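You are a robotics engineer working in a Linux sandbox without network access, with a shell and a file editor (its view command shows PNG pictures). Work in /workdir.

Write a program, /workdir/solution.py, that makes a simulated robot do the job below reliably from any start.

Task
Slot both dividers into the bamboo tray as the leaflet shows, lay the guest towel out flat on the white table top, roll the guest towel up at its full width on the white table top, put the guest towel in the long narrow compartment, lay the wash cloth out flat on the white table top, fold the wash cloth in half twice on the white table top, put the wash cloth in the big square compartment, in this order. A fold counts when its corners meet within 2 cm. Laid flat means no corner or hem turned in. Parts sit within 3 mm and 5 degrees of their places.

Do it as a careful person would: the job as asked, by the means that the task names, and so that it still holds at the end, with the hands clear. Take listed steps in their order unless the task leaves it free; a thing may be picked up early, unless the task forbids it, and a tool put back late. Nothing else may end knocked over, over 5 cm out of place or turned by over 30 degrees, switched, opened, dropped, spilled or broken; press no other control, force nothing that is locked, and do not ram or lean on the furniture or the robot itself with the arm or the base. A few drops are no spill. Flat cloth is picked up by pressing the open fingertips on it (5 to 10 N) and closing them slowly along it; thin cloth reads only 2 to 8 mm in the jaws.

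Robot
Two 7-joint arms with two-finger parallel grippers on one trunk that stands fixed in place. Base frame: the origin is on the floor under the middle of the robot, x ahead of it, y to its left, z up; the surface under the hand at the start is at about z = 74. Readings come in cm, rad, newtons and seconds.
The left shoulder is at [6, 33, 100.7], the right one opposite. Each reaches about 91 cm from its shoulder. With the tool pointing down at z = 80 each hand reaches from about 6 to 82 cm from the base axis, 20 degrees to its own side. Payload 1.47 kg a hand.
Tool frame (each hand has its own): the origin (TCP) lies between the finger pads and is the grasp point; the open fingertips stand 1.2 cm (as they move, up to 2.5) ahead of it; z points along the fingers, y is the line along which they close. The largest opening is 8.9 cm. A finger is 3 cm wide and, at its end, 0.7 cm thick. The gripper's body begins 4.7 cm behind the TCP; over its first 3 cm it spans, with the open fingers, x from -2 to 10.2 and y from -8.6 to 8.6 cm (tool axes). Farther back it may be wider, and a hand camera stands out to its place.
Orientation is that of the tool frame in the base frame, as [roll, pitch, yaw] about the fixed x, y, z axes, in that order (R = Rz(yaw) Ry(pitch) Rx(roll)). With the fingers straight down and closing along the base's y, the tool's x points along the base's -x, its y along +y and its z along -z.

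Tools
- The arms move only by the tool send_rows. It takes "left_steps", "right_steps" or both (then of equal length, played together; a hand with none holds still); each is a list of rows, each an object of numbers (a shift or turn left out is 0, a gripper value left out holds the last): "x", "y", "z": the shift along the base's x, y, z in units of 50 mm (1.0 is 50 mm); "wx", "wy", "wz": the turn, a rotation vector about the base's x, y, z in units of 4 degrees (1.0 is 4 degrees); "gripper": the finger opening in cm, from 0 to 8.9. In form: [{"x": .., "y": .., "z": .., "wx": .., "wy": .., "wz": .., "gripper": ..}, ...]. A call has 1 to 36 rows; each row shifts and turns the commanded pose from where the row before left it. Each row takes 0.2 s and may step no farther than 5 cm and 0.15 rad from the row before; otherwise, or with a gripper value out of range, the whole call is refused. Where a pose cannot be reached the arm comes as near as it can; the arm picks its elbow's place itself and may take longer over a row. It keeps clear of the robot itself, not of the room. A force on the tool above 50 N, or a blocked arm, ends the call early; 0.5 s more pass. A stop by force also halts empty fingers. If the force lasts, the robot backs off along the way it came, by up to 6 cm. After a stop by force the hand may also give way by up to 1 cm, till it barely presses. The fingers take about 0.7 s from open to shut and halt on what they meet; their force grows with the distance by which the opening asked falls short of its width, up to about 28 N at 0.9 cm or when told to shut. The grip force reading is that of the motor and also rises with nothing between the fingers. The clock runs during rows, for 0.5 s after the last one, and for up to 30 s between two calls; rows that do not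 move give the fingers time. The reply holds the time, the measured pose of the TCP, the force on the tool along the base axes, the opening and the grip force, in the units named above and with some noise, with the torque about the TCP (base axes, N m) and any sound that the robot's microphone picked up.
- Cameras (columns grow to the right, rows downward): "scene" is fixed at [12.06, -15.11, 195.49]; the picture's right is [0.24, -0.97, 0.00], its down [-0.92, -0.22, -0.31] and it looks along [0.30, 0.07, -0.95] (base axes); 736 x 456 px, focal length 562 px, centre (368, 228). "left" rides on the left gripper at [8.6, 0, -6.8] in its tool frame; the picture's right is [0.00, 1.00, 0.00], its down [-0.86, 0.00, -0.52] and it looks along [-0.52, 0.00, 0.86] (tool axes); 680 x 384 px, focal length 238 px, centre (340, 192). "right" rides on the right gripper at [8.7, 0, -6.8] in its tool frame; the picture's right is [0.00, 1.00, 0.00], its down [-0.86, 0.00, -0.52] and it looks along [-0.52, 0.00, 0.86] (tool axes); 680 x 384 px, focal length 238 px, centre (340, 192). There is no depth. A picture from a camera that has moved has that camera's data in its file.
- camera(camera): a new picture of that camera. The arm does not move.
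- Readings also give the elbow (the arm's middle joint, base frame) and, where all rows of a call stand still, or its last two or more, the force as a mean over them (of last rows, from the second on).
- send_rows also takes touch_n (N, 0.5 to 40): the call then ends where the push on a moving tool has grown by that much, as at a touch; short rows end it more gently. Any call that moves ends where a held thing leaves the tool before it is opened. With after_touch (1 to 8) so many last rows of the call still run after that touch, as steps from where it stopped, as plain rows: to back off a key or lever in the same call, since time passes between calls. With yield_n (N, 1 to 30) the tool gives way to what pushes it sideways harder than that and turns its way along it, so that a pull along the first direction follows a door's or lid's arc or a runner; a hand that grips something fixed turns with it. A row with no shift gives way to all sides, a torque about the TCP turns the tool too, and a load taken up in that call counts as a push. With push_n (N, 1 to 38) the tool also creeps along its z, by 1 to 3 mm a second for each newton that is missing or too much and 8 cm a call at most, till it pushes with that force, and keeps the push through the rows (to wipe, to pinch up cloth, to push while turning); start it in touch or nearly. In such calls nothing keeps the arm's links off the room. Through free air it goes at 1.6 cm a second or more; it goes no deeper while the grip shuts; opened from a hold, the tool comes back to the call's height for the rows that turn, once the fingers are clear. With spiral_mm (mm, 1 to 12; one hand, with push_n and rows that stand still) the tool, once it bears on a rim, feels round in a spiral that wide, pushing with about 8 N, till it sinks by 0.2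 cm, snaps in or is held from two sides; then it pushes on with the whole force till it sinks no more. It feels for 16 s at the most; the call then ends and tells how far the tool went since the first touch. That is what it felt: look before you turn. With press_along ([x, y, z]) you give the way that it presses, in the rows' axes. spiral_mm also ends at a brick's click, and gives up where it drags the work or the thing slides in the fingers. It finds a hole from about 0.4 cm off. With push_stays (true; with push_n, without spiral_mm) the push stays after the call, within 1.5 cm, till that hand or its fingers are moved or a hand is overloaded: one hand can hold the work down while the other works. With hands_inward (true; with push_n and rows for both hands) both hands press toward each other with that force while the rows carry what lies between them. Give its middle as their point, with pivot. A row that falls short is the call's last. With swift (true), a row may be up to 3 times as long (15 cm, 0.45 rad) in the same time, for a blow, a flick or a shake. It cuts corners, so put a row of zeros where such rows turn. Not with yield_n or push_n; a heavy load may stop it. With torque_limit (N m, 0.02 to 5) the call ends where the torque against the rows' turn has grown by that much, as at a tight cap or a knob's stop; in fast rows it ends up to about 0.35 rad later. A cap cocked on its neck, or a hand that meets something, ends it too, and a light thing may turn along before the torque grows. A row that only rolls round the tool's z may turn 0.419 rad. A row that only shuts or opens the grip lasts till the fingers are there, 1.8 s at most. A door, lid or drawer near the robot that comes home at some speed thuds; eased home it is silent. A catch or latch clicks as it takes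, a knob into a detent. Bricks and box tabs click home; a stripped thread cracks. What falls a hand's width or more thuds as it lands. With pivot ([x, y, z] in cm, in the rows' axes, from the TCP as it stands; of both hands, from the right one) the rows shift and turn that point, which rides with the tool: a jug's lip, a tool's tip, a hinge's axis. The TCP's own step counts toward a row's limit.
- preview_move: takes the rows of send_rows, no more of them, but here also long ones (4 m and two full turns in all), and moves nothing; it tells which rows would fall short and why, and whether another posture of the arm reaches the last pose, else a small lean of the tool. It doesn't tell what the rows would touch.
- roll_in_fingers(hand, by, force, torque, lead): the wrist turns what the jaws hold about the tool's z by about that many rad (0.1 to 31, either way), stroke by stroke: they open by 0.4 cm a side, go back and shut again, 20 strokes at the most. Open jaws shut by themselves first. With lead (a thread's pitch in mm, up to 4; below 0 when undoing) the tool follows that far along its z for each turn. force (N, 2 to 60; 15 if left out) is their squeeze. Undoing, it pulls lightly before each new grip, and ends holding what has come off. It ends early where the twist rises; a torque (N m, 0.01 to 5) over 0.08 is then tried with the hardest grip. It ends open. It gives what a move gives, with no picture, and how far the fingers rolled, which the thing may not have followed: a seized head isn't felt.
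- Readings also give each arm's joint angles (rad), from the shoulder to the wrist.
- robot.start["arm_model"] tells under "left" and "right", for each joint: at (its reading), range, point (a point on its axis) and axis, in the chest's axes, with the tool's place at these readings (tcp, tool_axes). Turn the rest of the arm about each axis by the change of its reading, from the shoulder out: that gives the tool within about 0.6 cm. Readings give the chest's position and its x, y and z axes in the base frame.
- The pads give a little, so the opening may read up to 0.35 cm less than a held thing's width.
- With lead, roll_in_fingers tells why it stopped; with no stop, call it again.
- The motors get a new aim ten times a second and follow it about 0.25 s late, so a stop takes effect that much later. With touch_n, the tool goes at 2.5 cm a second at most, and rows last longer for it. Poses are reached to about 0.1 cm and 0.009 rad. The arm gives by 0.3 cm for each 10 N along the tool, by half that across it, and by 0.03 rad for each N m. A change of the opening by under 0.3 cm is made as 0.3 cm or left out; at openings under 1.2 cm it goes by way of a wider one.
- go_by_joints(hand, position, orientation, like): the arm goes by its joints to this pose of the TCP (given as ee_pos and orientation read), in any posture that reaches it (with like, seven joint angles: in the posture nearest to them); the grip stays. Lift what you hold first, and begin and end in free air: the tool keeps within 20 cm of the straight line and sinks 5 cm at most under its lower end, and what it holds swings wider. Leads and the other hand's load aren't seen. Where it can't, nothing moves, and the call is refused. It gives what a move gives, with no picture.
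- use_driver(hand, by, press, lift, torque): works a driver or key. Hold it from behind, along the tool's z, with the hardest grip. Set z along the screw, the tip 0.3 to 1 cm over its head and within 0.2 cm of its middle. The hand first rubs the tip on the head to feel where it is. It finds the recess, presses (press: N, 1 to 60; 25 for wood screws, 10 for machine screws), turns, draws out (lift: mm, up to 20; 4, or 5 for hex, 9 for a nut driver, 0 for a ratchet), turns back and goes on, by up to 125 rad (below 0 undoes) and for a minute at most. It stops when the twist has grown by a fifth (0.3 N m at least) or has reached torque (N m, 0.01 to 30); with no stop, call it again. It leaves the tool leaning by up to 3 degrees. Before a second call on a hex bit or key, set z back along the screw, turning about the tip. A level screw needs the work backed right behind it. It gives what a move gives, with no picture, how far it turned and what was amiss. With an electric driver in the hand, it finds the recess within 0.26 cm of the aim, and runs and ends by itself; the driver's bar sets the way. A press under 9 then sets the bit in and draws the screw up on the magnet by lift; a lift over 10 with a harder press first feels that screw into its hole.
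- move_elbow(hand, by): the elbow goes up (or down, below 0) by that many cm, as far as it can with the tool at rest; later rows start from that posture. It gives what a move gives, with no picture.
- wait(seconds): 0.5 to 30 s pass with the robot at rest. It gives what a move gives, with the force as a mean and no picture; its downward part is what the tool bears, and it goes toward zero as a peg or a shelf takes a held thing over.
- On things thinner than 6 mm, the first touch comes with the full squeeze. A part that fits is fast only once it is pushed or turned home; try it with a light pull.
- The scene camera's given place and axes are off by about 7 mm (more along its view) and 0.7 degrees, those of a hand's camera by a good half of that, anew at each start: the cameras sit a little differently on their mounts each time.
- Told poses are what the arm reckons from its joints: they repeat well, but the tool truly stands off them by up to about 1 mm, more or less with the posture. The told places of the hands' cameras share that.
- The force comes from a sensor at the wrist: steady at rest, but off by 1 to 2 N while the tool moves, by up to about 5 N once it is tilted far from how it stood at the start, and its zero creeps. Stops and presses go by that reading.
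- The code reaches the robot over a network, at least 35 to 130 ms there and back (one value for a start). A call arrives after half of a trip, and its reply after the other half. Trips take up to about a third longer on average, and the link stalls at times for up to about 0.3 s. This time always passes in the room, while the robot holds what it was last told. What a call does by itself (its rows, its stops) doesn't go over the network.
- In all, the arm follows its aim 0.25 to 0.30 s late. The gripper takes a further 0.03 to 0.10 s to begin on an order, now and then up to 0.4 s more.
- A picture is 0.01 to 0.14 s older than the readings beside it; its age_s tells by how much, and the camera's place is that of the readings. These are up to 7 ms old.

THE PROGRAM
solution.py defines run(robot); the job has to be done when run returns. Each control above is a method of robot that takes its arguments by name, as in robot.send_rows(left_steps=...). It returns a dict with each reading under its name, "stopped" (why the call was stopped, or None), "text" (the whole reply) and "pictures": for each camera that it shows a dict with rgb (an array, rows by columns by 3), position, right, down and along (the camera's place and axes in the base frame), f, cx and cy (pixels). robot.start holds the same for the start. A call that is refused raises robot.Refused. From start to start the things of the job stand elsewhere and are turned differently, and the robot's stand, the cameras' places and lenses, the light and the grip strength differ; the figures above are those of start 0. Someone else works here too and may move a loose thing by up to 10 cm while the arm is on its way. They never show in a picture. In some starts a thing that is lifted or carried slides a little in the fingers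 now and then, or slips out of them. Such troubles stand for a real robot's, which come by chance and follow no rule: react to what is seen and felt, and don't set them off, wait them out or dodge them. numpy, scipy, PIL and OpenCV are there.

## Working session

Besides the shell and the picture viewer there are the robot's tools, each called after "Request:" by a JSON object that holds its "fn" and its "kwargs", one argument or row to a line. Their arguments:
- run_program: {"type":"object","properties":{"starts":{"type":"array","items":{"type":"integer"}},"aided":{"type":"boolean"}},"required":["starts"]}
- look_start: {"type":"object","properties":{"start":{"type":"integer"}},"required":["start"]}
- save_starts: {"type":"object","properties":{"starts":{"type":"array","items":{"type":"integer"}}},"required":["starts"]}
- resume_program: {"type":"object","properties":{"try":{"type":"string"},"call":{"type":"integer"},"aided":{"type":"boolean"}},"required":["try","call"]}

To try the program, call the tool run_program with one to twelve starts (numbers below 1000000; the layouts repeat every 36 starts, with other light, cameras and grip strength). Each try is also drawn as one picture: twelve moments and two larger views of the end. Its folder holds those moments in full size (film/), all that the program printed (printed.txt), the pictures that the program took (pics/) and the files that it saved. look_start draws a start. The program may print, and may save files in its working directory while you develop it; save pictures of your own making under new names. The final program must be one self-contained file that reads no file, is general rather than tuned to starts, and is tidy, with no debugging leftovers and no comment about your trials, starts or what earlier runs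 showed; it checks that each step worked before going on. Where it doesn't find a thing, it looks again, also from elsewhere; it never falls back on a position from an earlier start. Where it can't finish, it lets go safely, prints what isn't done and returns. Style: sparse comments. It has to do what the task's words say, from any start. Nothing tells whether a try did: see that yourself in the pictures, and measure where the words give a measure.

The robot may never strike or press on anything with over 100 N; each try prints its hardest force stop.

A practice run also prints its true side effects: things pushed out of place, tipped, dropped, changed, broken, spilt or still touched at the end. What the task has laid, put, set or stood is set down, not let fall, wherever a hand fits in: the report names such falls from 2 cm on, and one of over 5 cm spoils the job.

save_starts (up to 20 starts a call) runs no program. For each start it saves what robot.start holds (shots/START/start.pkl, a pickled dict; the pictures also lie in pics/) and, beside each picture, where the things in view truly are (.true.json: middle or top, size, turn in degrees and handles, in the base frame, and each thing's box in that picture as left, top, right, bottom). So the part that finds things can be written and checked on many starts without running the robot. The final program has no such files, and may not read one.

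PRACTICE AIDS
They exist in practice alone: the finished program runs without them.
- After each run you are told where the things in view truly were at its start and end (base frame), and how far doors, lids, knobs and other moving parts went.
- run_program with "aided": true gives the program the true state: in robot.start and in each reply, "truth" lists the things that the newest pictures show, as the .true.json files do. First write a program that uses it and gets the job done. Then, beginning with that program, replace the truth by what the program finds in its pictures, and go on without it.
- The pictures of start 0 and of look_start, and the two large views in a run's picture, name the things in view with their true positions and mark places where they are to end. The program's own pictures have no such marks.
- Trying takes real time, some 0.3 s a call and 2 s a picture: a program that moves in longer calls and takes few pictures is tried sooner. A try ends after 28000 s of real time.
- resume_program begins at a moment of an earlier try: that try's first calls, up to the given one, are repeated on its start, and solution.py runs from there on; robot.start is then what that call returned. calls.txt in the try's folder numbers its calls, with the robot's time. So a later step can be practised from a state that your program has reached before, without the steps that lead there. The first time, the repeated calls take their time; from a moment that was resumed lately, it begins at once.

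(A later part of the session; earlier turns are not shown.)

```bash
cd /workdir && cat src/core.py src/cloth.py
```

```text
import collections
import itertools
import math
import re

import cv2
import numpy as np
from scipy import ndimage
from scipy.spatial import distance
from scipy.spatial.transform import Rotation

HANDS = ("left", "right")
UP = np.array([0.0, 0.0, 1.0])
OPEN = 8.9


class Failed(Exception):
    pass


class Slipped(Exception):
    pass


class Blocked(Exception):
    pass


# ---------------------------------------------------------------- geometry

def vec(*v):
    return np.array(v, float)


def unit(v):
    v = np.asarray(v, float)
    return v / max(np.linalg.norm(v), 1e-9)


def norm(v):
    return float(np.linalg.norm(v))


def heading(a):
    return vec(math.cos(a), math.sin(a))


def angle(v):
    return math.atan2(v[1], v[0])


def perp(v):
    return vec(-v[1], v[0])


def wrap(a, period=2 * math.pi):
    return (a + period / 2) % period - period / 2


def at(xy, z):
    return vec(xy[0], xy[1], z)


def turn(rotvec):
    return Rotation.from_rotvec(rotvec).as_matrix()


def rotvec(R):
    return Rotation.from_matrix(R).as_rotvec()


def down(yaw, lean=None):
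    """Fingers down, camera toward `yaw`; `lean` tips the fingers that way by its length in rad."""
    c, s = math.cos(yaw), math.sin(yaw)
    R = np.array([[c, s, 0], [s, -c, 0], [0, 0, -1.0]])
    return R if lean is None else turn(vec(lean[1], -lean[0], 0)) @ R


def split(R):
    """The (yaw, lean) that `down` turns into R."""
    z = R[:, 2]
    lean = unit(z[:2]) * math.acos(np.clip(-z[2], -1, 1))
    return angle((turn(vec(-lean[1], lean[0], 0)) @ R)[:, 0]), lean


def project(pic, pts):
    d = np.asarray(pts, float) - pic["position"]
    depth = np.maximum(d @ pic["along"], 1e-3)
    return np.stack([pic["cx"] + pic["f"] * (d @ pic["right"]) / depth,
                     pic["cy"] + pic["f"] * (d @ pic["down"]) / depth], -1) - 0.5


def rays(pic, px):
    px = np.asarray(px, float) + 0.5
    return (pic["along"] + (px[..., :1] - pic["cx"]) / pic["f"] * pic["right"]
            + (px[..., 1:] - pic["cy"]) / pic["f"] * pic["down"])


def on_plane(pic, px, z):
    d = rays(pic, px)
    return pic["position"] + d * ((z - pic["position"][2]) / np.minimum(d[..., 2:], -1e-3))


# ---------------------------------------------------------------- arms

def axis_turn(a, q):
    K = np.array([[0, -a[2], a[1]], [a[2], 0, -a[0]], [-a[1], a[0], 0]])
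    return np.eye(3) + math.sin(q) * K + (1 - math.cos(q)) * K @ K


class Kinematics:
    def __init__(self, model, chest):
        self.q0 = np.array(model["at"])
        self.low, self.high = np.array(model["range"]).T
        self.points = np.array(model["point"]) + chest
        self.axes = np.array([unit(a) for a in model["axis"]])
        self.tcp = np.array(model["tcp"]) + chest
        self.tool = Rotation.from_matrix(np.array(model["tool_axes"]).T).as_matrix()
        self.shoulder = self.points[0]
        wrist = self.points[5]
        self.arm = norm(self.points[3] - self.shoulder) + norm(wrist - self.points[3])
        offset = self.tcp - wrist
        self.along = float(offset @ self.tool[:, 2])
        self.aside = math.sqrt(max(norm(offset) ** 2 - self.along ** 2, 0))

    def forward(self, q):
        R, t, points, axes = np.eye(3), np.zeros(3), [], []
        for p, a, dq in zip(self.points, self.axes, q - self.q0):
            points.append(R @ p + t)
            axes.append(R @ a)
            step = axis_turn(a, dq)
            t = t + R @ (p - step @ p)
            R = R @ step
        return R @ self.tcp + t, R @ self.tool, np.array(points), np.array(axes)

    def slack(self, p, R):
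        """How much farther the arm could stretch at this pose."""
        v = p - R[:, 2] * self.along - self.shoulder
        axial = float(v @ R[:, 2])
        radial = math.sqrt(max(v @ v - axial ** 2, 0))
        return self.arm - math.hypot(axial, radial - self.aside)


class Rig:
    """Both arms. A pose is [x, y, z, yaw, lean x, lean y, opening]."""

    def __init__(self, robot):
        self.robot = robot
        self.now = robot.start
        chest = np.array(self.now["chest position"])
        self.arms = {h: Kinematics(self.now["arm_model"][h], chest) for h in HANDS}
        self.grip = {h: min(self.now[h + "_grip_width"], OPEN) for h in HANDS}
        self.short_row = None

    def tool(self, hand):
        return (np.array(self.now[hand + "_ee_pos"], float),
                Rotation.from_euler("xyz", self.now[hand + "_orientation"]).as_matrix())

    def bearing(self, hand, p):
        """The yaw at which the last joint stands near its middle."""
        return angle(np.asarray(p)[:2] - self.arms[hand].shoulder[:2]) + (0.2 if hand == "right" else -0.2)

    def pose(self, hand):
        p, R = self.tool(hand)
        yaw, lean = split(R)
        q7 = self.now[hand + "_joint angles"][6]
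        guess = self.bearing(hand, p) + (q7 if hand == "left" else -q7)
        return vec(*p, guess + wrap(yaw - guess), *lean, self.grip[hand])

    def width(self, hand):
        return self.now[hand + "_grip_width"]

    def force(self, hand):
        return np.array(self.now[hand + "_force"], float)

    def take(self, reply):
        self.now = {**self.now, **reply}
        return reply

    def rows(self, paths, speed):
        last = {h: self.pose(h) for h in paths}
        rows, legs = {h: [] for h in paths}, []
        for k in range(len(next(iter(paths.values())))):
            count = 1
            for h in paths:
                d = paths[h][k] - last[h]
                count = max(count, norm(d[:3]) / min(speed * 0.2, 4.9),
                            (abs(d[3]) + norm(d[4:6])) / min(0.145, 0.03 + speed * 0.012))
            count = math.ceil(count - 1e-6)
            legs += [k] * count
            for h in paths:
                a, b = last[h], np.asarray(paths[h][k], float)
                for i in range(count):
                    u, v = a + (b - a) * i / count, a + (b - a) * (i + 1) / count
                    w = rotvec(down(v[3], v[4:6]) @ down(u[3], u[4:6]).T) / math.radians(4)
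                    d = (v - u)[:3] / 5
                    rows[h].append(dict(zip(("x", "y", "z", "wx", "wy", "wz", "gripper"),
                                            map(float, (*d, *w, np.clip(v[6], 0, OPEN))))))
                last[h] = b
        return rows, legs

    def send(self, rows, **options):
        for k in range(0, len(next(iter(rows.values()))), 36):
            reply = self.take(self.robot.send_rows(**{h + "_steps": r[k:k + 36] for h, r in rows.items()}, **options))
            for h, r in rows.items():
                for row in r[k:k + 36]:
                    self.grip[h] = row.get("gripper", self.grip[h])
            if "left the tool" in (reply["stopped"] or ""):
                raise Slipped(reply["stopped"])
            short = re.search(r"out of reach[^:]*: row (\d+)", reply["text"])
            if reply["stopped"] or short:
                self.short_row = k + int(short[1]) - 1 if short else None
                return reply["stopped"] or "out of reach"
        return None

    def move(self, paths, speed=22, **options):
        return self.send(self.rows({h: np.atleast_2d(p) for h, p in paths.items()}, speed)[0], **options)

    def go(self, paths, speed=24):
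        """A move that should meet nothing. A waypoint out of reach is passed as nearly as may be."""
        paths = {h: np.atleast_2d(p) for h, p in paths.items()}
        while len(next(iter(paths.values()))):
            rows, legs = self.rows(paths, speed)
            stop = self.send(rows)
            if not stop:
                return
            if "out of reach" not in stop:
                raise Blocked(stop)
            paths = {h: p[legs[self.short_row] + 1:] for h, p in paths.items()}

    def feel(self, hand):
        """Force and torque on the tool at rest."""
        self.send({hand: [{}, {}]})
        return self.force(hand), np.array(self.now[hand + "_wrist_torque"], float)

    def picture(self, camera):
        return self.take(self.robot.camera(camera=camera))["pictures"][camera]


def tip_reach(opening):
    """How far the fingertips stand ahead of the TCP."""
    return float(np.interp(opening, [0, 2, 3, 4.5, 6, 7.5, OPEN], [2.5, 2.55, 2.5, 2.36, 2.1, 1.73, 1.23]))


def pose(p, yaw, lean=(0, 0), grip=OPEN):
    return vec(*p, yaw, *lean, grip)


def moved(P, dx=0.0, dy=0.0, dz=0.0, grip=None):
    Q = P + vec(dx, dy, dz, 0, 0, 0, 0)
    if grip is not None:
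        Q[6] = grip
    return Q
from wood import *

# ---------------------------------------------------------------- cloth, as seen

LYING = TABLE + 0.35
AHEAD, LEFTWARD = vec(1, 0), vec(0, 1)


class Corner:
    def __init__(self, index, xy, sides, runs):
        self.index, self.xy, self.sides, self.runs = index, xy, sides, runs
        self.inward = unit(sides[0] + sides[1])
        self.angle = math.acos(np.clip(sides[0] @ sides[1], -1, 1))
        self.quality = math.exp(-((self.angle - 1.45) / 0.6) ** 2) * (0.4 + 0.06 * sum(min(r, 5) for r in runs))


class Track:
    """A line on the table: s runs along it and t to its left."""

    def __init__(self, origin, u, length=0.0, breadth=0.0):
        self.origin, self.u, self.v, self.length, self.breadth = origin, u, perp(u), length, breadth

    def point(self, s, t=0.0):
        return self.origin + self.u * s + self.v * t

    def local(self, xy):
        return (xy - self.origin) @ np.array([self.u, self.v]).T

    def s_at(self, x):
        return (x - self.origin[0]) / self.u[0]


class Shape:
    """The outline of a cloth on the table."""

    STEP = 0.25

    def __init__(self, grid, mask):
        self.grid, self.mask = grid, mask
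        self.area, self.middle = grid.area(mask), grid.xy[mask].mean(0)
        ring = max(cv2.findContours(mask.astype(np.uint8), cv2.RETR_EXTERNAL, cv2.CHAIN_APPROX_NONE)[0], key=len)[:, 0]
        ring = ndimage.gaussian_filter1d(grid.xy[ring[:, 1], ring[:, 0]], 1.5, axis=0, mode="wrap")
        ring = np.vstack([ring, ring[:1]])
        s = np.r_[0, np.cumsum(np.linalg.norm(np.diff(ring, axis=0), axis=1))]
        t = np.arange(0, s[-1], self.STEP)
        self.ring = np.stack([np.interp(t, s, ring[:, k]) for k in (0, 1)], 1)
        if cv2.contourArea(self.ring.astype(np.float32), True) < 0:
            self.ring = self.ring[::-1]
        self.corners = self.find_corners()

    @classmethod
    def of(cls, view, kind, z=LYING, grid=Grid((18, -90), (108, 85), 0.2)):
        mask = view.kinds(grid.points(z)) == kind
        pieces = grid.pieces(ndimage.binary_fill_holes(grid.opened(grid.closed(mask, 1.0), 0.6)), 30)
        return cls(grid, pieces[0]) if pieces else None

    def stretch(self, start, count):
        return self.ring[(start + np.sign(count) * np.arange(abs(count) + 1)) % len(self.ring)]

    def find_corners(self):
        ahead, behind = (np.roll(self.ring, k, 0) - self.ring for k in (-12, 12))
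        bend = (np.arctan2(behind[:, 1], behind[:, 0]) - np.arctan2(ahead[:, 1], ahead[:, 0])) % (2 * math.pi)
        corners = []
        for i in np.flatnonzero((bend < 2.3) & (bend == ndimage.minimum_filter1d(bend, 25, mode="wrap"))):
            sides, runs = [], []
            for way in (1, -1):
                line = self.stretch(i, way * 170)
                side = unit(line[14] - line[3])
                bent = [np.abs((line[3:k] - line[3]) @ perp(unit(line[k] - line[3]))).max() > 0.25 + 0.008 * k
                        for k in range(8, 170, 4)]
                sides.append(side)
                runs.append(1.0 + (bent + [True]).index(True))
            corners.append(Corner(i, self.ring[i], sides, runs))
        return corners

    def bulge(self, a, b):
        """How far the outline from corner a on to corner b strays from a straight line."""
        line = self.stretch(a.index, (b.index - a.index) % len(self.ring))
        return float(np.abs((line - a.xy) @ perp(unit(b.xy - a.xy))).max())

    def core(self):
        depth = ndimage.distance_transform_edt(self.mask)
        return self.grid.xy[np.unravel_index(depth.argmax(), depth.shape)]

    def track(self, about):
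        """The middle line of the rectangle that fits it best, running roughly along `about`."""
        yaw = self.grid.rectangle(self.mask)[3]
        axes = Track(self.middle, heading(angle(about) + wrap(yaw - angle(about), math.pi / 2)))
        low, high = np.percentile(axes.local(self.ring), (6, 94), axis=0)
        return Track(axes.point(low[0], (low[1] + high[1]) / 2), axes.u, *(high - low))

    def ends(self, track, t):
        """Where it begins and ends along the track at this side offset."""
        s, side = track.local(self.ring).T
        s = s[np.abs(side - t) < 1.5]
        middle = (s.min() + s.max()) / 2
        return float(np.median(s[s <= middle])), float(np.median(s[s >= middle]))

    def gaps(self, track):
        """How far the outline stays from each corner of its rectangle."""
        return [np.linalg.norm(self.ring - track.point(s, t * track.breadth), axis=1).min()
                for s in (0, track.length) for t in (-0.5, 0.5)]


# ---------------------------------------------------------------- cloth, as handled

class Pinch:
    """Where the jaws close on a cloth, and the line along which they do."""

    def __init__(self, xy, across, corner=None, tilt=0.0):
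        self.xy, self.across, self.corner, self.lean = xy, across, corner, across * tilt


Hold = collections.namedtuple("Hold", "score lean hem pinches yaws")


class Cloth:
    def __init__(self, bench, kind, size, name):
        self.b, self.kind, self.size, self.name = bench, kind, size, name
        self.place = self.view = self.line = None
        self.yaws, self.twist = {}, 2.6

    @property
    def home(self):
        return vec(self.b.front + 13, self.b.lane + 16)

    # -- looking

    def look(self):
        b = self.b
        for _ in range(4):
            if self.place is None:
                self.place = self.search()
            if self.place[0] < b.front + 25 and self.place[1] < b.lane + 25:
                hand, other, yaw = "right", "left", 1.4
            else:
                hand, other, yaw = "left", "right", 0.0
            P = b.aimed(hand, self.place, yaw)
            b.travel({hand: P, other: b.rest_pose(other)}, 92)
            b.unwind(hand, P)
            b.unwind("left", b.pose("left"))
            self.view = b.look(hand, P)
            shape = Shape.of(self.view, self.kind)
            if shape and norm(shape.middle - self.place) < 8:
                self.place = shape.middle
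                return shape
            self.place = shape.middle if shape else None
        raise Failed(f"the {self.name} was lost from sight")

    def search(self):
        for hand, other in (HANDS, HANDS[::-1]):
            self.b.rest(other)
            for view in self.b.overviews(hand):
                shape = Shape.of(view, self.kind)
                if shape:
                    return shape.middle
        raise Failed(f"the {self.name} was not found")

    # -- fingertips
< truncated lines 413-494 >
...rack, spots, [jaws(0, 0, 1.3), jaws(0, rise, opening), jaws(0, rise, opening)], 4)
        self.stroke(track, spots, [jaws(ds, dz, opening) for ds, dz in way] + [(s + 2, 9, 0, opening)], 8)

    def slide(self, shape, goal, swing=0.0):
        """Draw the heap across the table with the left hand, turning it by `swing`."""
        b = self.b
        spot = shape.core()
        yaw = b.bearing("left", spot) + 0.2
        if self.pinch({"left": Pinch(spot, perp(heading(yaw)))}, {"left": yaw}):
            end = goal + (turn(UP * swing) @ at(spot - shape.middle, 0))[:2]
            b.go({"left": [self.reaching("left", at(spot + (end - spot) * t, TABLE + 1.5), yaw + swing * t)
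                           for t in np.linspace(0, 1, 6)]}, 12)
            self.place = goal
        self.release(["left"])

    def shake_out(self, shape, layered):
        """Hang it from one hand, by its top layer or by a corner, and lay it out across the lane."""
        b = self.b
        b.rest("right")
        corner = max(shape.corners, key=lambda c: c.quality - 0.02 * norm(c.xy - self.home), default=None)
        if layered or not corner:
            pinch, grip, push = Pinch(shape.core(), perp(heading(shape.grid.rectangle(shape.mask)[3]))), 3.5, 3
        else:
            pinch, grip, push = Pinch(corner.xy + corner.inward * 2, corner.inward), 6.0, 6
        yaw = b.yaw("left", pinch.xy, angle(perp(pinch.across)), math.pi)
        if not self.pinch({"left": pinch}, {"left": yaw}, grip, 8, push=push):
            raise Slipped(self.name)
        height, end = 0.95 * norm(self.size), vec(b.front + 8, b.lane + 4)
        way = [at(pinch.xy, 8), at(self.home, height * 0.6), at(end + LEFTWARD * 0.85 * height, height),
               at(end + LEFTWARD * 0.5 * height, 0.5 * height), at(end + LEFTWARD * 5, 4), at(end, 1.5)]
        b.go({"left": [self.reaching("left", p + UP * TABLE, yaw) for p in way]}, 14)
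        self.release(["left"])
        self.place = end + LEFTWARD * 0.4 * height

    def retrieve(self, shape):
        """Lift the cloth out of the tray, or from beside it, and bring it to the lane."""
        b = self.b
        b.rest("left")
        view = b.look_down("right", shape.middle, 36)
        if not b.track_tray(view):
            b.refind_tray()
        shape = Shape.of(view, self.kind, TABLE + 2.5) or shape
        depth = ndimage.distance_transform_edt(shape.mask)[shape.mask] * shape.grid.step
        spots = shape.grid.xy[shape.mask]
        x, y = ((spots - b.tray.p[:2]) @ b.tray.R[:2, :2]).T
        walls = (np.abs(np.abs(x) - TRAY[0] / 2), np.abs(x - CROSS[0]), np.abs(np.abs(y) - TRAY[1] / 2) - 2,
                 np.where(x > CROSS[0], np.abs(y - CROSS[1]) - 2, 9))
        spot = spots[np.argmax(np.minimum(depth + 1, np.min(walls, 0)))]
        yaw = b.yaw("right", spot, b.tray.yaw, math.pi)
        if self.pinch({"right": Pinch(spot, perp(heading(yaw)))}, {"right": yaw}, 5.0, 10):
            high = [at(spot, TABLE + 32), vec(b.front + 20, b.lane + 12, TABLE + 32)]
            b.go({"right": [b.within_reach("right", self.reaching("right", p, yaw)) for p in high]}, 14)
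        self.set_down()

    def in_lane(self, kind):
        """Whether the last look showed any of that material in the lane."""
        b = self.b
        grid = Grid((b.front, b.lane), (b.front + 42, min(b.lane + 30, b.left - 24)), 0.5)
        return grid.area(self.view.kinds(grid.points(LYING)) == kind) > 12

    def park(self):
        """Out of the lane, lengthwise along the table's left edge."""
        b = self.b
        self.place = None
        for _ in range(4):
            shape = self.look()
            if shape.ring[:, 1].min() > min(b.lane + 33, b.left - 23) and shape.ring[:, 0].min() > b.near + 24:
                return
            _, length, breadth, yaw = shape.grid.rectangle(shape.mask)
            try:
                side = np.clip(b.lane + 33 + breadth, b.left - 1.5, b.left + 2.5) - breadth / 2
                self.slide(shape, vec(min(b.near + 50, 80), min(side, b.lane + 50)), wrap(-yaw, math.pi))
            except (Slipped, Blocked):
                self.set_down()

    # -- laying flat

    def grips(self, shape, avoid):
        """Ways to take the cloth by two corners, the most promising first."""
        b, options = self.b, []
        for first, second in itertools.permutations(shape.corners, 2):
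            span = norm(second.xy - first.xy)
            if not 13 < span < self.size[1] + 2.5:
                continue
            along, bulge = unit(second.xy - first.xy), shape.bulge(first, second)
            hem = (bulge < 0.8 and abs(span - self.size[0] + 0.4) < 1.4
                   and all(abs(c.angle - 1.62) < 0.22 for c in (first, second)))
            score = first.quality + second.quality + 0.01 * span + hem
            if bulge < 1.5 and span > 0.8 * self.size[0]:
                inward = perp(along)
                pinches = [Pinch(c.xy + inward * 1.5 + along * s * 2.0, inward, c) for c, s in ((first, 1), (second, -1))]
                score += 0.4 + 0.6 * (abs(span - self.size[0]) < 3)
            else:
                pinches = [Pinch(c.xy + c.inward * 2.0, c.inward, c) for c in (first, second)]
            score -= sum(0.35 * (norm(c.xy - xy) < 5) for c in (first, second) for xy in avoid)
            score -= sum(self.crowded(p.xy, 4.5) for p in pinches)
            for order in (pinches, pinches[::-1]):
                swing = wrap(math.pi / 2 - angle(order[0].xy - order[1].xy))
                if abs(swing) > 1.65:
                    continue
                cost, yaws = self.stance(order, swing)
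                pair = {h: Pinch(p.xy, perp(heading(yaws[h])), p.corner) for h, p in zip(HANDS, order)}
                poses = {h: self.pinch_pose(h, p, yaws[h], 5) for h, p in pair.items()}
                lean = max(norm(P[4:6]) + (b.slack(h, P) < 0.5) for h, P in poses.items())
                if cost < 3:
                    options.append(Hold(score - cost - 0.15 * abs(swing) - lean - 0.5 * (lean > 0.5), lean, hem, pair, yaws))
        return sorted(options, key=lambda o: -o.score)

    def stance(self, pinches, swing):
        """Yaws that close along the pinches' lines as nearly as the wrists and the other hand allow, and their cost."""
        b, choices = self.b, []
        for hand, pinch, other in zip(HANDS, pinches, pinches[::-1]):
            choices.append([])
            for side, skew in itertools.product((1, -1), (0, 0.35, -0.35, 0.7, -0.7)):
                yaw = b.yaw(hand, pinch.xy, angle(pinch.across) + side * math.pi / 2 + skew)
                if max(abs(yaw - b.bearing(hand, pinch.xy)), abs(yaw + swing - b.bearing(hand, vec(50, 15)))) < self.twist:
                    choices[-1].append((0.6 * skew ** 2 + 0.05 * (1 + heading(yaw) @ unit(other.xy - pinch.xy)), yaw))
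        for (cost, left), (more, right) in sorted(itertools.product(*choices), key=lambda c: c[0][0] + c[1][0]):
            if b.clearance([p.xy for p in pinches], (left, right)) > 0.5:
                return cost + more, {"left": left, "right": right}
        return math.inf, {h: 0.0 for h in HANDS}

    def foreign(self, xy):
        """Which of these places show something other than this cloth or the bare table."""
        return np.isin(self.view.kinds(np.insert(xy, 2, LYING, -1)), (*WOOD, GREEN + YELLOW - self.kind))

    def crowded(self, xy, radius):
        return self.foreign(xy + np.array([heading(a) * radius for a in np.arange(0, 6.2, 0.2)])).mean() > 0.1

    def take(self, pinches, yaws):
        if not self.pinch(pinches, yaws):
            return False
        self.line = math.pi / 2 + wrap(angle(self.tip("left") - self.tip("right")) - math.pi / 2)
        self.b.go({h: self.reaching(h, self.tip(h) + UP * 4, yaws[h]) for h in HANDS}, 10)
        return self.holding(*HANDS)

    def span(self):
        return norm((self.tip("left") - self.tip("right"))[:2])

    def carry(self, stations, span=None, speed=16):
        """Move both held corners, side by side, so that the point between them passes these (x, y, height)."""
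        state = vec(*(self.tip("left") + self.tip("right")) / 2, self.span(), self.line)
        paths = {h: [] for h in HANDS}
        for x, y, z in stations:
            goal = vec(x, y, TABLE + z, span or state[3], math.pi / 2)
            count = int(max(norm((goal - state)[:3]) / 6, abs(goal[4] - state[4]) / 0.25)) + 1
            for s in np.linspace(state, goal, count + 1)[1:]:
                for hand, side in zip(HANDS, (0.5, -0.5)):
                    tip = s[:3] + at(heading(s[4]), 0) * side * s[3]
                    paths[hand].append(self.reaching(hand, tip, self.yaws[hand] + s[4] - self.line))
            state = goal
        self.yaws = {h: yaw + math.pi / 2 - self.line for h, yaw in self.yaws.items()}
        self.line = math.pi / 2
        self.b.go(paths, speed)

    def pull_taut(self, most):
        b = self.b
        out = at(unit((self.tip("left") - self.tip("right"))[:2]), 0) * max(most - self.span(), 0.2) / 2
        b.move({"left": moved(b.pose("left"), *out), "right": moved(b.pose("right"), *-out)}, 5, touch_n=3)
        self.check_hold(*HANDS)
        return self.span() - 0.4

    def lay(self, span, toward):
        """Let the hanging cloth touch down and draw it out along the lane."""
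        b = self.b
        y = b.lane + max(span + 4, self.size[0]) / 2
        drop = min(self.size.prod() / (span + 4), self.size[1]) - 4
        start, end = (b.front + drop + 8, b.front + 3) if toward else (b.front - 6, b.front + drop + 2)
        self.carry([(start, y, drop + 1)], span)
        self.carry([(end + (6 if toward else -6), y, 4), (end, y, 1.0 if toward else 1.5)], span, 12)
        self.place = vec(b.front + drop / 2 + 2, y)

    def set_down(self):
        """Lower whatever is still held onto the lane, let go and draw back."""
        b = self.b
        for hand in sorted(HANDS, key=b.width):
            tip, yaw = self.tip(hand), b.pose(hand)[3]
            try:
                if b.grip[hand] < 5 and self.holding(hand) and tip[2] > TABLE + 6:
                    self.place = vec(b.front + 12, b.lane + 15)
                    end = at(self.place - vec(7, 0), TABLE + 1.5)
                    over = at(self.place + vec(4, 0), tip[2])
                    b.go({hand: [self.reaching(hand, p, yaw, grip=b.grip[hand]) for p in (over, (over + end) / 2, end)]}, 12)
            except (Slipped, Blocked):
                pass
            b.withdraw(hand, max(b.width(hand) + 1, 5))

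    def is_flat(self, shape):
        track = shape.track(AHEAD)
        scale = vec(track.breadth, track.length) / self.size
        return (shape.area > 0.96 * self.size.prod() and max(shape.gaps(track)) < 1.4
                and scale.min() > 0.968 * max(scale.max(), 1))

    def well_placed(self, shape):
        b, track = self.b, shape.track(AHEAD)
        return (abs(track.u[1]) < 0.22 and shape.ring[:, 0].min() > b.near + 1.0 and track.origin[0] < b.front + 10
                and abs(shape.middle[1] - b.lane - 15) < 6
                and self.foreign(shape.ring + (shape.ring - shape.middle) * 0.06).mean() < 0.01)

    def spread(self, hold, toward):
        """Lift the cloth by two corners, pull it taut and lay it down. Returns where the corners were let go."""
        home = self.home
        if not self.take(hold.pinches, hold.yaws):
            raise Slipped(self.name)
        if self.size[0] == self.size[1] and not hold.hem:
            self.carry([(*home, 3)])
            self.place = home
            if self.pull_taut(self.size[1] + 2) > self.size[1]:
                self.carry([(*home, 1)])
                return self.drop()
        self.carry([(*home + vec(0, 3), self.size[1])])
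        self.lay(self.pull_taut(norm(self.size) + 2), toward)
        return self.drop()

    def drop(self):
        places = [self.tip(h)[:2] for h in HANDS]
        self.release(HANDS)
        return places

    def flatten(self, other=None, layered=False):
        """Lay it down by one end and then by the other until it lies flat in the lane."""
        b = self.b
        toward, avoid, best, stale = False, [], 0, 0
        for _ in range(30):
            shape = self.look()
            b.widen_lane(self.view, 2.5)
            flat, share = self.is_flat(shape), shape.area / self.size.prod()
            if flat and self.well_placed(shape):
                return shape
            if other and self.in_lane(other.kind):
                other.park()
                shape = self.look()
            stale, best = (0, share) if share > best + 0.06 else (stale + 1, best)
            holds, avoid = self.grips(shape, [] if flat else avoid), []
            awkward = not holds or holds[0].lean > 0.5
            try:
                if shape.middle[1] < b.lane - 4:
                    self.retrieve(shape)
                elif awkward and norm(shape.middle - self.home) > 6:
                    self.slide(shape, self.home)
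                elif awkward or layered and share < 0.6 or stale > (2 if share < 0.6 else 6):
                    by_top, layered, best = layered or stale > 2 and share < 0.3, False, 0
                    self.shake_out(shape, by_top)
                else:
                    toward, layered = holds[0].hem and (flat or not toward), False
                    avoid = self.spread(holds[0], toward)
            except (Slipped, Blocked):
                self.set_down()
        raise Failed(f"the {self.name} does not lie flat")

    # -- putting away

    def over_tray(self, hover):
        """With the cloth in the right hand, go to `hover()` and see where the tray is now."""
        b = self.b
        for _ in range(3):
            b.go({"right": b.within_reach("right", hover())}, 16)
            b.send({"right": [{}]})
            self.check_hold("right")
            if b.track_tray(b.see("right")):
                return
            b.refind_tray()
        raise Failed("the tray was lost from sight")

    def in_tray(self, middle, size, height):
        """The cloth's extent along the tray's axes if it lies within that compartment."""
        b = self.b
        self.place = b.tray.point(middle)[:2]
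        self.view = b.look_down("right", self.place, 36)
        b.track_tray(self.view)
        shape = Shape.of(self.view, self.kind, FLOOR + height)
        if shape:
            local = (shape.ring - b.tray.point(middle)[:2]) @ b.tray.R[:2, :2]
            if np.all(np.abs(local) < size / 2 + 0.7):
                return np.ptp(np.percentile(local, (4, 96), axis=0), axis=0)
        return None

    def run(self, other=None):
        for attempt in range(6):
            shape = self.flatten(other, attempt > 0)
            try:
                shape = self.shape_up(shape)
                if shape and self.stow(shape):
                    return
            except (Slipped, Blocked):
                self.set_down()
        raise Failed(f"the {self.name} is not in its compartment as it should be")
```

```bash
cd /workdir && sed -n 152,250p src/cloth.py; cat src/wash.py src/towel.py src/main.py
```

```text
            self.b.rest(other)
            for view in self.b.overviews(hand):
                shape = Shape.of(view, self.kind)
                if shape:
                    return shape.middle
        raise Failed(f"the {self.name} was not found")

    # -- fingertips

    def tip(self, hand):
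        p, R = self.b.tool(hand)
        return p + R[:, 2] * tip_reach(self.b.grip[hand])

    def reaching(self, hand, tip, yaw, lean=(0, 0), grip=0, way=None, most=1.5):
        """The pose with the fingertips at `tip`, leaning along `way` as far as the reach demands."""
        b = self.b
        away = unit((tip - b.arms[hand].shoulder)[:2])
        way = away if way is None else way * np.sign(way @ away)
        poses = []
        for extra in np.arange(0, most, 0.03):
            tilt = np.asarray(lean) + way * extra
            poses.append(pose(tip - down(yaw, tilt)[:, 2] * tip_reach(grip), yaw, tilt, grip))
            if b.slack(hand, poses[-1]) > 1.2:
                break
        return max(poses, key=lambda P: b.slack(hand, P))

    def pinch_pose(self, hand, pinch, yaw, height=0.0, grip=6.0):
        return self.reaching(hand, at(pinch.xy, TABLE + height), yaw, pinch.lean, grip, perp(pinch.across), 0.9)

    def pinch(self, pinches, yaws, grip=6.0, hover=5.0, shift=(0, 0), push=6):
        """Down till the fingertips touch, and shut them along the cloth while the hand moves by `shift`."""
        b = self.b
        above = {h: self.pinch_pose(h, p, yaws[h], hover, grip) for h, p in pinches.items()}
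        b.travel(above, 90)
        if any(norm(b.pose(h)[:3] - P[:3]) > 1.5 for h, P in above.items()):
            self.twist = max(self.twist - 0.4, 1.8)
            return False
        for hand, pinch in pinches.items():
            b.move({hand: self.pinch_pose(hand, pinch, yaws[hand], -0.5, grip)}, touch_n=push / 2)
        if max(self.tip(h)[2] for h in pinches) > TABLE + hover - 1.5:
            return False
        closing = [{"gripper": float(g), "x": shift[0] / 30, "y": shift[1] / 30} for g in np.linspace(grip, 0, 7)[1:]]
        b.send({h: [{"gripper": grip}] * 2 + closing + [{}] for h in pinches}, push_n=push)
        self.yaws = dict(yaws)
        return self.holding(*pinches)

    def holding(self, *hands):
        return all(self.b.width(h) > 0.12 for h in hands)

    def release(self, hands, opening=5.0):
        b = self.b
        b.go({h: b.letting_go(h, opening) for h in hands}, 14)

    def stroke(self, track, spots, stations, speed, sideways=True):
        """Take the fingertips through stations (s, height, lean, opening), each hand offset by its (s, t)."""
        way, most = (track.v, 0.5) if sideways else (None, 1.0)
        self.b.go({h: [self.reaching(h, at(track.point(s + ds, t), TABLE + z), self.yaws[h], track.u * lean, grip, way, most)
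                       for s, z, lean, grip in stations] for h, (ds, t) in spots.items()}, speed)

    def check_hold(self, *hands):
        if not self.holding(*hands):
            raise Slipped(self.name)

    def let_go(self, track, spots, s, z, lean, opening):
        """Open a little and draw the fingers out from under the layer they held."""
        out = -np.sign(lean)
        self.stroke(track, spots, [(s, z, lean, opening)] * 2 + [(s + 2.2 * out, z + 0.6, lean, opening)], 6)
        self.stroke(track, spots, [(s + 3.5 * out, z + 2, lean / 2, opening), (s + 3 * out, 8, 0, 3)], 12)

    def outward(self, track, spots):
        """Yaws that close the jaws along the track, with the cameras away from each other."""
        return {h: self.b.yaw(h, track.point(*spot), angle(track.v * spot[1]) if len(spots) > 1 else angle(track.v),
                              2 * math.pi / (3 - len(spots))) for h, spot in spots.items()}

    def scoop(self, shape, track, sides, bite, tilt):
        """One finger holds the cloth `bite` from its edge while the other sweeps the edge up against it."""
        grip = bite + 1.5
        spots = {h: (shape.ends(track, t)[0] + bite - grip / 2, t) for h, t in sides.items()}
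        pinches = {h: Pinch(track.point(*spot), track.u, tilt=tilt) for h, spot in spots.items()}
        if not self.pinch(pinches, self.outward(track, spots), grip, shift=(track.u * grip / 2).tolist()):
            raise Slipped(self.name)
        return np.mean([s for s, _ in spots.values()]) + grip / 2

    def unhand(self, track, spots, s, z, lean, opening=4.0, way=((2.5, 1.5), (4, 5))):
        """Let a scooped edge fall forward: the upper finger opens, then the lower one slides out from under it."""
        def jaws(ds, dz, gap):
            return s + ds - gap / 2 * math.cos(lean), z + dz - gap / 2 * math.sin(lean), lean, gap

        rise = max(0.8 + lean * 2, 0)
        self.stroke(track, spots, [jaws(0, 0, 1.3), jaws(0, rise, opening), jaws(0, rise, opening)], 4)
        self.stroke(track, spots, [jaws(ds, dz, opening) for ds, dz in way] + [(s + 2, 9, 0, opening)], 8)

    def slide(self, shape, goal, swing=0.0):
        """Draw the heap across the table with the left hand, turning it by `swing`."""
        b = self.b
        spot = shape.core()
        yaw = b.bearing("left", spot) + 0.2
        if self.pinch({"left": Pinch(spot, perp(heading(yaw)))}, {"left": yaw}):
            end = goal + (turn(UP * swing) @ at(spot - shape.middle, 0))[:2]
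from towel import *

# ---------------------------------------------------------------- the wash cloth

SQUARE = vec(5.05, -6.5, 0), vec(19.5, 20.0)


class WashCloth(Cloth):
    BITE, LEAN, EXTRA, OPENING, WAY, SIDE = 3.5, -0.4, (0, 0.9), 4.5, ((2.5, 1.5), (4, 5)), 3.0

    def __init__(self, bench):
        super().__init__(bench, YELLOW, vec(27.6, 27.6), "wash cloth")

    def fold(self, shape, track, sides, layers, draw=0.0):
        """Carry the edge at the track's start over to the opposite edge, drawing the cloth back by `draw` first."""
        b, bite, z, lean = self.b, self.BITE, 0.9 + 0.5 * layers, self.LEAN
        begin = self.scoop(shape, track, sides, bite, 0.06 + 0.04 * layers)
        spots, end = {h: (0, t) for h, t in sides.items()}, track.length - draw
        self.stroke(track, spots, [(begin, 1.5, 0, 0), (begin - draw + 0.8, 3.5, 0, 0), (begin - draw + 3.6, 7, 0, 0),
                                   (end - 14.5, 9, -0.1, 0)], 8)
        self.check_hold(*sides)
        ends = {h: shape.ends(track, t)[1] for h, t in sides.items()}
        if draw:
            b.send({h: [{}] for h in sides})
            seen = Shape.of(b.see("right"), self.kind, LYING, Grid.around(track.point(end), 24, 0.15))
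            ends = {h: track.local(seen.ring)[np.abs(track.local(seen.ring)[:, 1] - t) < 1.5, 0].max() for h, t in sides.items()}
        spots = {h: (ends[h] - bite + self.EXTRA[layers - 1], t) for h, t in sides.items()}
        self.stroke(track, spots, [(-6.3, 7.5, lean * 0.7, 0), (-2.1, 4.5, lean, 0), (0, z, lean, 0)], 8)
        self.check_hold(*sides)
        self.unhand(track, spots, 0, z, lean, self.OPENING, self.WAY)
        self.place = track.point(end - 7)

    def folded(self, about, length, breadth, height):
        """Its outline, if no layer stands out so far that the corners would not meet."""
        self.look()
        shape = Shape.of(self.view, self.kind, TABLE + height)
        track = shape.track(about)
        if abs(track.length - length) < 1.0 and abs(track.breadth - breadth) < 1.2 and max(shape.gaps(track)) < 1.8:
            return shape
        return None

    def shape_up(self, shape):
        """Fold it twice. Returns its outline, or None if it has gone wrong."""
        track = shape.track(AHEAD)
        draw = max(track.length - track.s_at(max(self.b.near + 17.5, 51)), 0.5)
        self.fold(shape, track, {"left": 10.5, "right": -10.5}, 1, draw)
        shape = self.folded(AHEAD, 13.7, 27.6, 0.7)
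        if shape:
            self.b.rest("right")
            self.fold(shape, shape.track(-LEFTWARD), {"left": self.SIDE}, 2)
            shape = self.folded(LEFTWARD, 14.0, 13.9, 1.3)
        return shape

    def stow(self, shape):
        """Take it by its loose edges, and let the fold touch down first and trail."""
        b, track, side = self.b, shape.track(LEFTWARD), 2.0

        def over(s, z, grip=0.0):
            u = heading(angle(track.u) + wrap(b.tray.yaw - angle(track.u), math.pi / 2))
            tip = at(Track(b.tray.point(SQUARE[0])[:2], u).point(s, side), FLOOR + z)
            return self.reaching("right", tip, self.yaws["right"] + wrap(angle(u) - angle(track.u)), grip=grip, way=perp(u))

        b.rest("left")
        s = self.scoop(shape, track, {"right": side}, 4.5, 0.2)
        self.stroke(track, {"right": (s, side)}, [(0, 3, 0, 0), (4, 9, 0, 0), (4, 18, 0, 0)], 8)
        self.check_hold("right")
        self.over_tray(lambda: over(8, 18))
        b.go({"right": [over(8, 18), over(8, 13), over(6, 10.5), over(1, 6.5), over(-1.5, 3.8), over(-2.3, 2.0)]}, 8)
        b.go({"right": [over(-2.5, 2.0, 1.8), over(-3.6, 2.2, 3.4), over(-4.6, 2.6, 5), over(-4.6, 2.6, 5), over(-4.8, 9, 5)]}, 4)
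        extent = self.in_tray(*SQUARE, 2.0)
        return extent is not None and np.abs(extent - 14).max() < 1.8
from cloth import *

# ---------------------------------------------------------------- the guest towel

SPREAD = {"left": 8.0, "right": -8.0}
ABREAST = {h: (0, t) for h, t in SPREAD.items()}
NARROW = vec(-10.05, 0, 0), vec(9.5, 33.0)


class Towel(Cloth):
    def __init__(self, bench):
        super().__init__(bench, GREEN, vec(27.6, 39.6), "guest towel")

    def nearest(self, track, margin, least):
        """The s along the track that keeps `margin` from the table's edge and is at least at x = `least`."""
        return track.s_at(max(self.b.near + margin + 14 * abs(track.u[1]), least))

    def turn_hem(self, shape):
        """The first turn: the near hem over onto the towel."""
        track = shape.track(AHEAD)
        begin = self.scoop(shape, track, SPREAD, 3.0, 0.1)
        s = min(self.nearest(track, 2.5, 37), begin - 1)
        end = (s + 10.3, 1.7, -0.6)
        self.stroke(track, ABREAST, [(begin, 0.8, 0, 0), (s + 1, 0.8, 0, 0)], 10)
        self.stroke(track, ABREAST, [(s + 3.1, 2.5, 0, 0), (s + 5.8, 3.6, -0.3, 0), (s + 8.5, 3.2, -0.6, 0), (*end, 0)], 8)
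        self.let_go(track, ABREAST, *end, 1.5)
        self.place = track.point(s + 22)

    def flip(self, shape, track):
        """Take the fold and bring it over the hem, which makes the core of the roll."""
        lean, thick, opening, radius = 0.44, 0.8, 4.0, 4.8
        raised = Shape.of(self.view, self.kind, TABLE + 0.95)
        spots = {h: (raised.ends(track, t)[0], t) for h, t in SPREAD.items()}

        def jaws(s, z, gap, grip):
            return s + gap / 2 * math.cos(lean), z + gap / 2 * math.sin(lean), lean, grip

        self.hover(track, spots, 0.2, opening)
        stations = [jaws(s, z, opening, opening) for s, z in ((-1.5, 5), (-1, 0.4), (-0.1, 0.4))]
        for grip in np.linspace(opening, 0, 9)[1:]:
            gap = max(grip, thick)
            stations.append(jaws((opening - gap) * 0.3 - 0.1, 0.4, gap, grip))
        self.stroke(track, spots, stations + stations[-1:] * 2, 15)
        self.check_hold(*HANDS)
        pivot = min(self.nearest(track, 2.5, np.clip(40 - self.b.lane / 2, 34, 38)), 3)
        end = (pivot + radius + 0.5, 1.6, -0.6)
        self.stroke(track, ABREAST, [(pivot - 0.9, 1.5, 0.17, 0), (pivot - 0.9, 0.6 + 0.7 * radius, 0.1, 0), (pivot, 0.8 + radius, -0.26, 0),
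                                     (pivot + 0.7 * radius, 1 + 0.7 * radius, -0.5, 0), (*end, 0)], 8)
        self.let_go(track, ABREAST, *end, thick + 0.6)
        self.place = track.point(pivot + track.length / 2 - 3)

    def hover(self, track, spots, lean, opening):
        self.yaws = self.outward(track, spots)
        self.b.travel({h: self.reaching(h, at(track.point(*spot), TABLE + 9), self.yaws[h], track.u * lean, opening)
                       for h, spot in spots.items()}, 88)

    def wrap_tail(self, shape, width, height):
        """Bring the tail from the far side over the roll."""
        back, bite, r = shape.track(-AHEAD), 3.2, height / 2 + 0.3
        sides = {"left": -10.5, "right": 10.5}
        begin = self.scoop(shape, back, sides, bite, 0.08)
        far = back.length - width + r
        free, arc = far - begin + 0.4, []
        for a in np.linspace(0.35, math.pi, 9):
            s, z = vec(far, r) - vec(math.sin(a), math.cos(a)) * r + vec(-math.cos(a), 0.8 * math.sin(a)) * max(free - r * a, 0)
            arc.append(vec(s, z + 0.6, -0.3 * (a / math.pi) ** 2, 0))
        beyond = arc[-1][0] - back.length
        arc.append(vec(arc[-1][0] - np.clip(0.25 * (beyond - 3), 0, 1), max(arc[-1][1] - 0.6 * max(beyond - 3, 0), 1.6), -0.3, 0))
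        shift = min(self.nearest(back, 4.5, 38) - arc[-1][0], 0)
        stations = [(begin, 1.2, 0, 0), (begin + shift, 1.2, 0, 0)] + [p + vec(shift, 0, 0, 0) for p in arc]
        spots = {h: (0, t) for h, t in sides.items()}
        self.stroke(back, spots, stations, 10, sideways=False)
        self.check_hold(*HANDS)
        self.unhand(back, spots, *stations[-1][:3], 3.5)
        self.place = back.point(back.length + shift + max(beyond + bite, 0) / 2 - width / 2)

    def tuck_tail(self, track, width, grip, hanging):
        """Lift the roll and set it down on the tail, which then trails on the far side again."""
        raised = Shape.of(self.view, self.kind, TABLE + 1.8)
        spots = {h: (raised.ends(track, t)[1] - width / 2, t) for h, t in SPREAD.items()}
        middle = np.mean([s for s, _ in spots.values()])
        tail, opening, end = max(middle - width / 2, 0), min(width + 2, OPEN), self.nearest(track, 6.5, 42)
        lean, height = np.clip(0.2 * (4.0 - tail), -0.4, 0.3), max(tail, hanging) + 6
        self.hover(track, spots, 0, opening)
        self.stroke(track, spots, [(0, 0.8, 0, g) for g in (*np.linspace(opening, grip, 6), grip, grip)], 12)
        self.stroke(track, ABREAST, [(middle, 3, 0, grip), (end + height + 1, height, 0.3, grip), (end + 5, 2.2, 0.4, grip),
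                                     (end + 1, 1.7, max(lean, 0), grip), (end, 1.4, lean, grip)], 10)
        self.stroke(track, ABREAST, [(end, 1.4, lean, grip + 1.5), (end, 1.5, 0.7 * lean, width), (end, 1.5, 0.7 * lean, width),
                                     (end - 2.5 * lean, 8, 0, width)], 8)
        self.place = track.point(end + max(tail - 5, 0) / 2)

    def progress(self, least, most):
        """Its outline and its track, if it is still square and as long as expected."""
        shape = self.look()
        track = shape.track(AHEAD)
        if (abs(track.breadth - self.size[0] - 0.7) > 2.2 or not least < track.length < most or abs(track.u[1]) > 0.4
                or shape.area < 0.78 * track.length * track.breadth):
            raise Slipped(self.name)
        return shape, track

    def shape_up(self, shape):
        """Roll it up: make a core, then wind the rest round it half a turn at a time."""
        self.turn_hem(shape)
        shape, track = self.progress(28, 35)
        self.flip(shape, track)
        shape, track = self.progress(22, track.length - 2.5)
        for width, height, grip in ((5.5, 2.4, 1.8), (5.8, 3.6, 2.2), (6.5, 4.2, 2.4)):
            hanging = track.length - 11
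            self.wrap_tail(shape, width, height)
            shape, track = self.progress(5, track.length - 1.5)
            self.tuck_tail(track, width + 0.5, grip, hanging)
            shape, track = self.progress(5, track.length + 1.5)
            if track.length < 11.5:
                return Shape.of(self.view, self.kind, TABLE + 2.3)
        return None

    def stow(self, shape):
        """Carry the roll by its middle and lower it slantwise, so that the tail's end is swept under it."""
        b, track = self.b, shape.track(AHEAD)
        middle = track.point(min(track.length / 2, 3.8))
        yaw = b.yaw("right", middle, angle(track.v), math.pi)

        def around(z, grip):
            return self.reaching("right", at(middle, TABLE + z), yaw, grip=grip, way=track.v)

        def over(s, z, grip=2.8):
            goal = b.tray.point(NARROW[0])[:2]
            turned = b.yaw("right", goal, b.tray.yaw + math.pi / 2, math.pi)
            u = heading(angle(track.u) + turned - yaw)
            return self.reaching("right", at(goal + u * s, FLOOR + z), turned, grip=grip, way=perp(u))

        b.travel({"right": around(7, OPEN)}, 90)
        if b.move({"right": around(0.6, OPEN)}, touch_n=5):
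            raise Blocked("the roll is not where it was seen")
        b.go({"right": [around(0.5, grip) for grip in (7.5, 6, 4.5, 2.8, 2.8)]}, 10)
        b.go({"right": b.within_reach("right", moved(b.pose("right"), dz=18))}, 10)
        self.over_tray(lambda: over(3, 18))
        b.go({"right": [over(3, 18), over(3, 7.5)]}, 10)
        b.move({"right": [over(1.8, 4.6), over(-0.8, 1.6), over(0, 0.8)]}, touch_n=8)
        P = b.pose("right")
        b.go({"right": [moved(P, grip=4.2), moved(P, grip=5.5), moved(P, grip=5.5), moved(P, dz=10, grip=5.5)]}, 8)
        extent = self.in_tray(*NARROW, 3.0)
        return extent is not None and extent[1] > 24
from wash import *

# ---------------------------------------------------------------- the job


def run(robot):
    bench = Bench(robot)
    towel, wash = Towel(bench), WashCloth(bench)
    steps = [("looking over the table", bench.survey),
             ("slotting the long divider", Slotter(bench, LONG, "long divider").run),
             ("slotting the short divider", Slotter(bench, SHORT, "short divider").run),
             ("clearing a place for the towel", lambda: (bench.find_lane(), wash.park())),
             ("laying out, rolling and stowing the guest towel", lambda: towel.run(wash)),
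             ("laying out, folding and stowing the wash cloth", wash.run)]
    try:
        while steps:
            steps[0][1]()
            steps.pop(0)
    except (Failed, Slipped, Blocked, robot.Refused) as reason:
        print(f"Stopped: {reason}. Not done: " + "; ".join(name for name, _ in steps))
    bench.finish()
```

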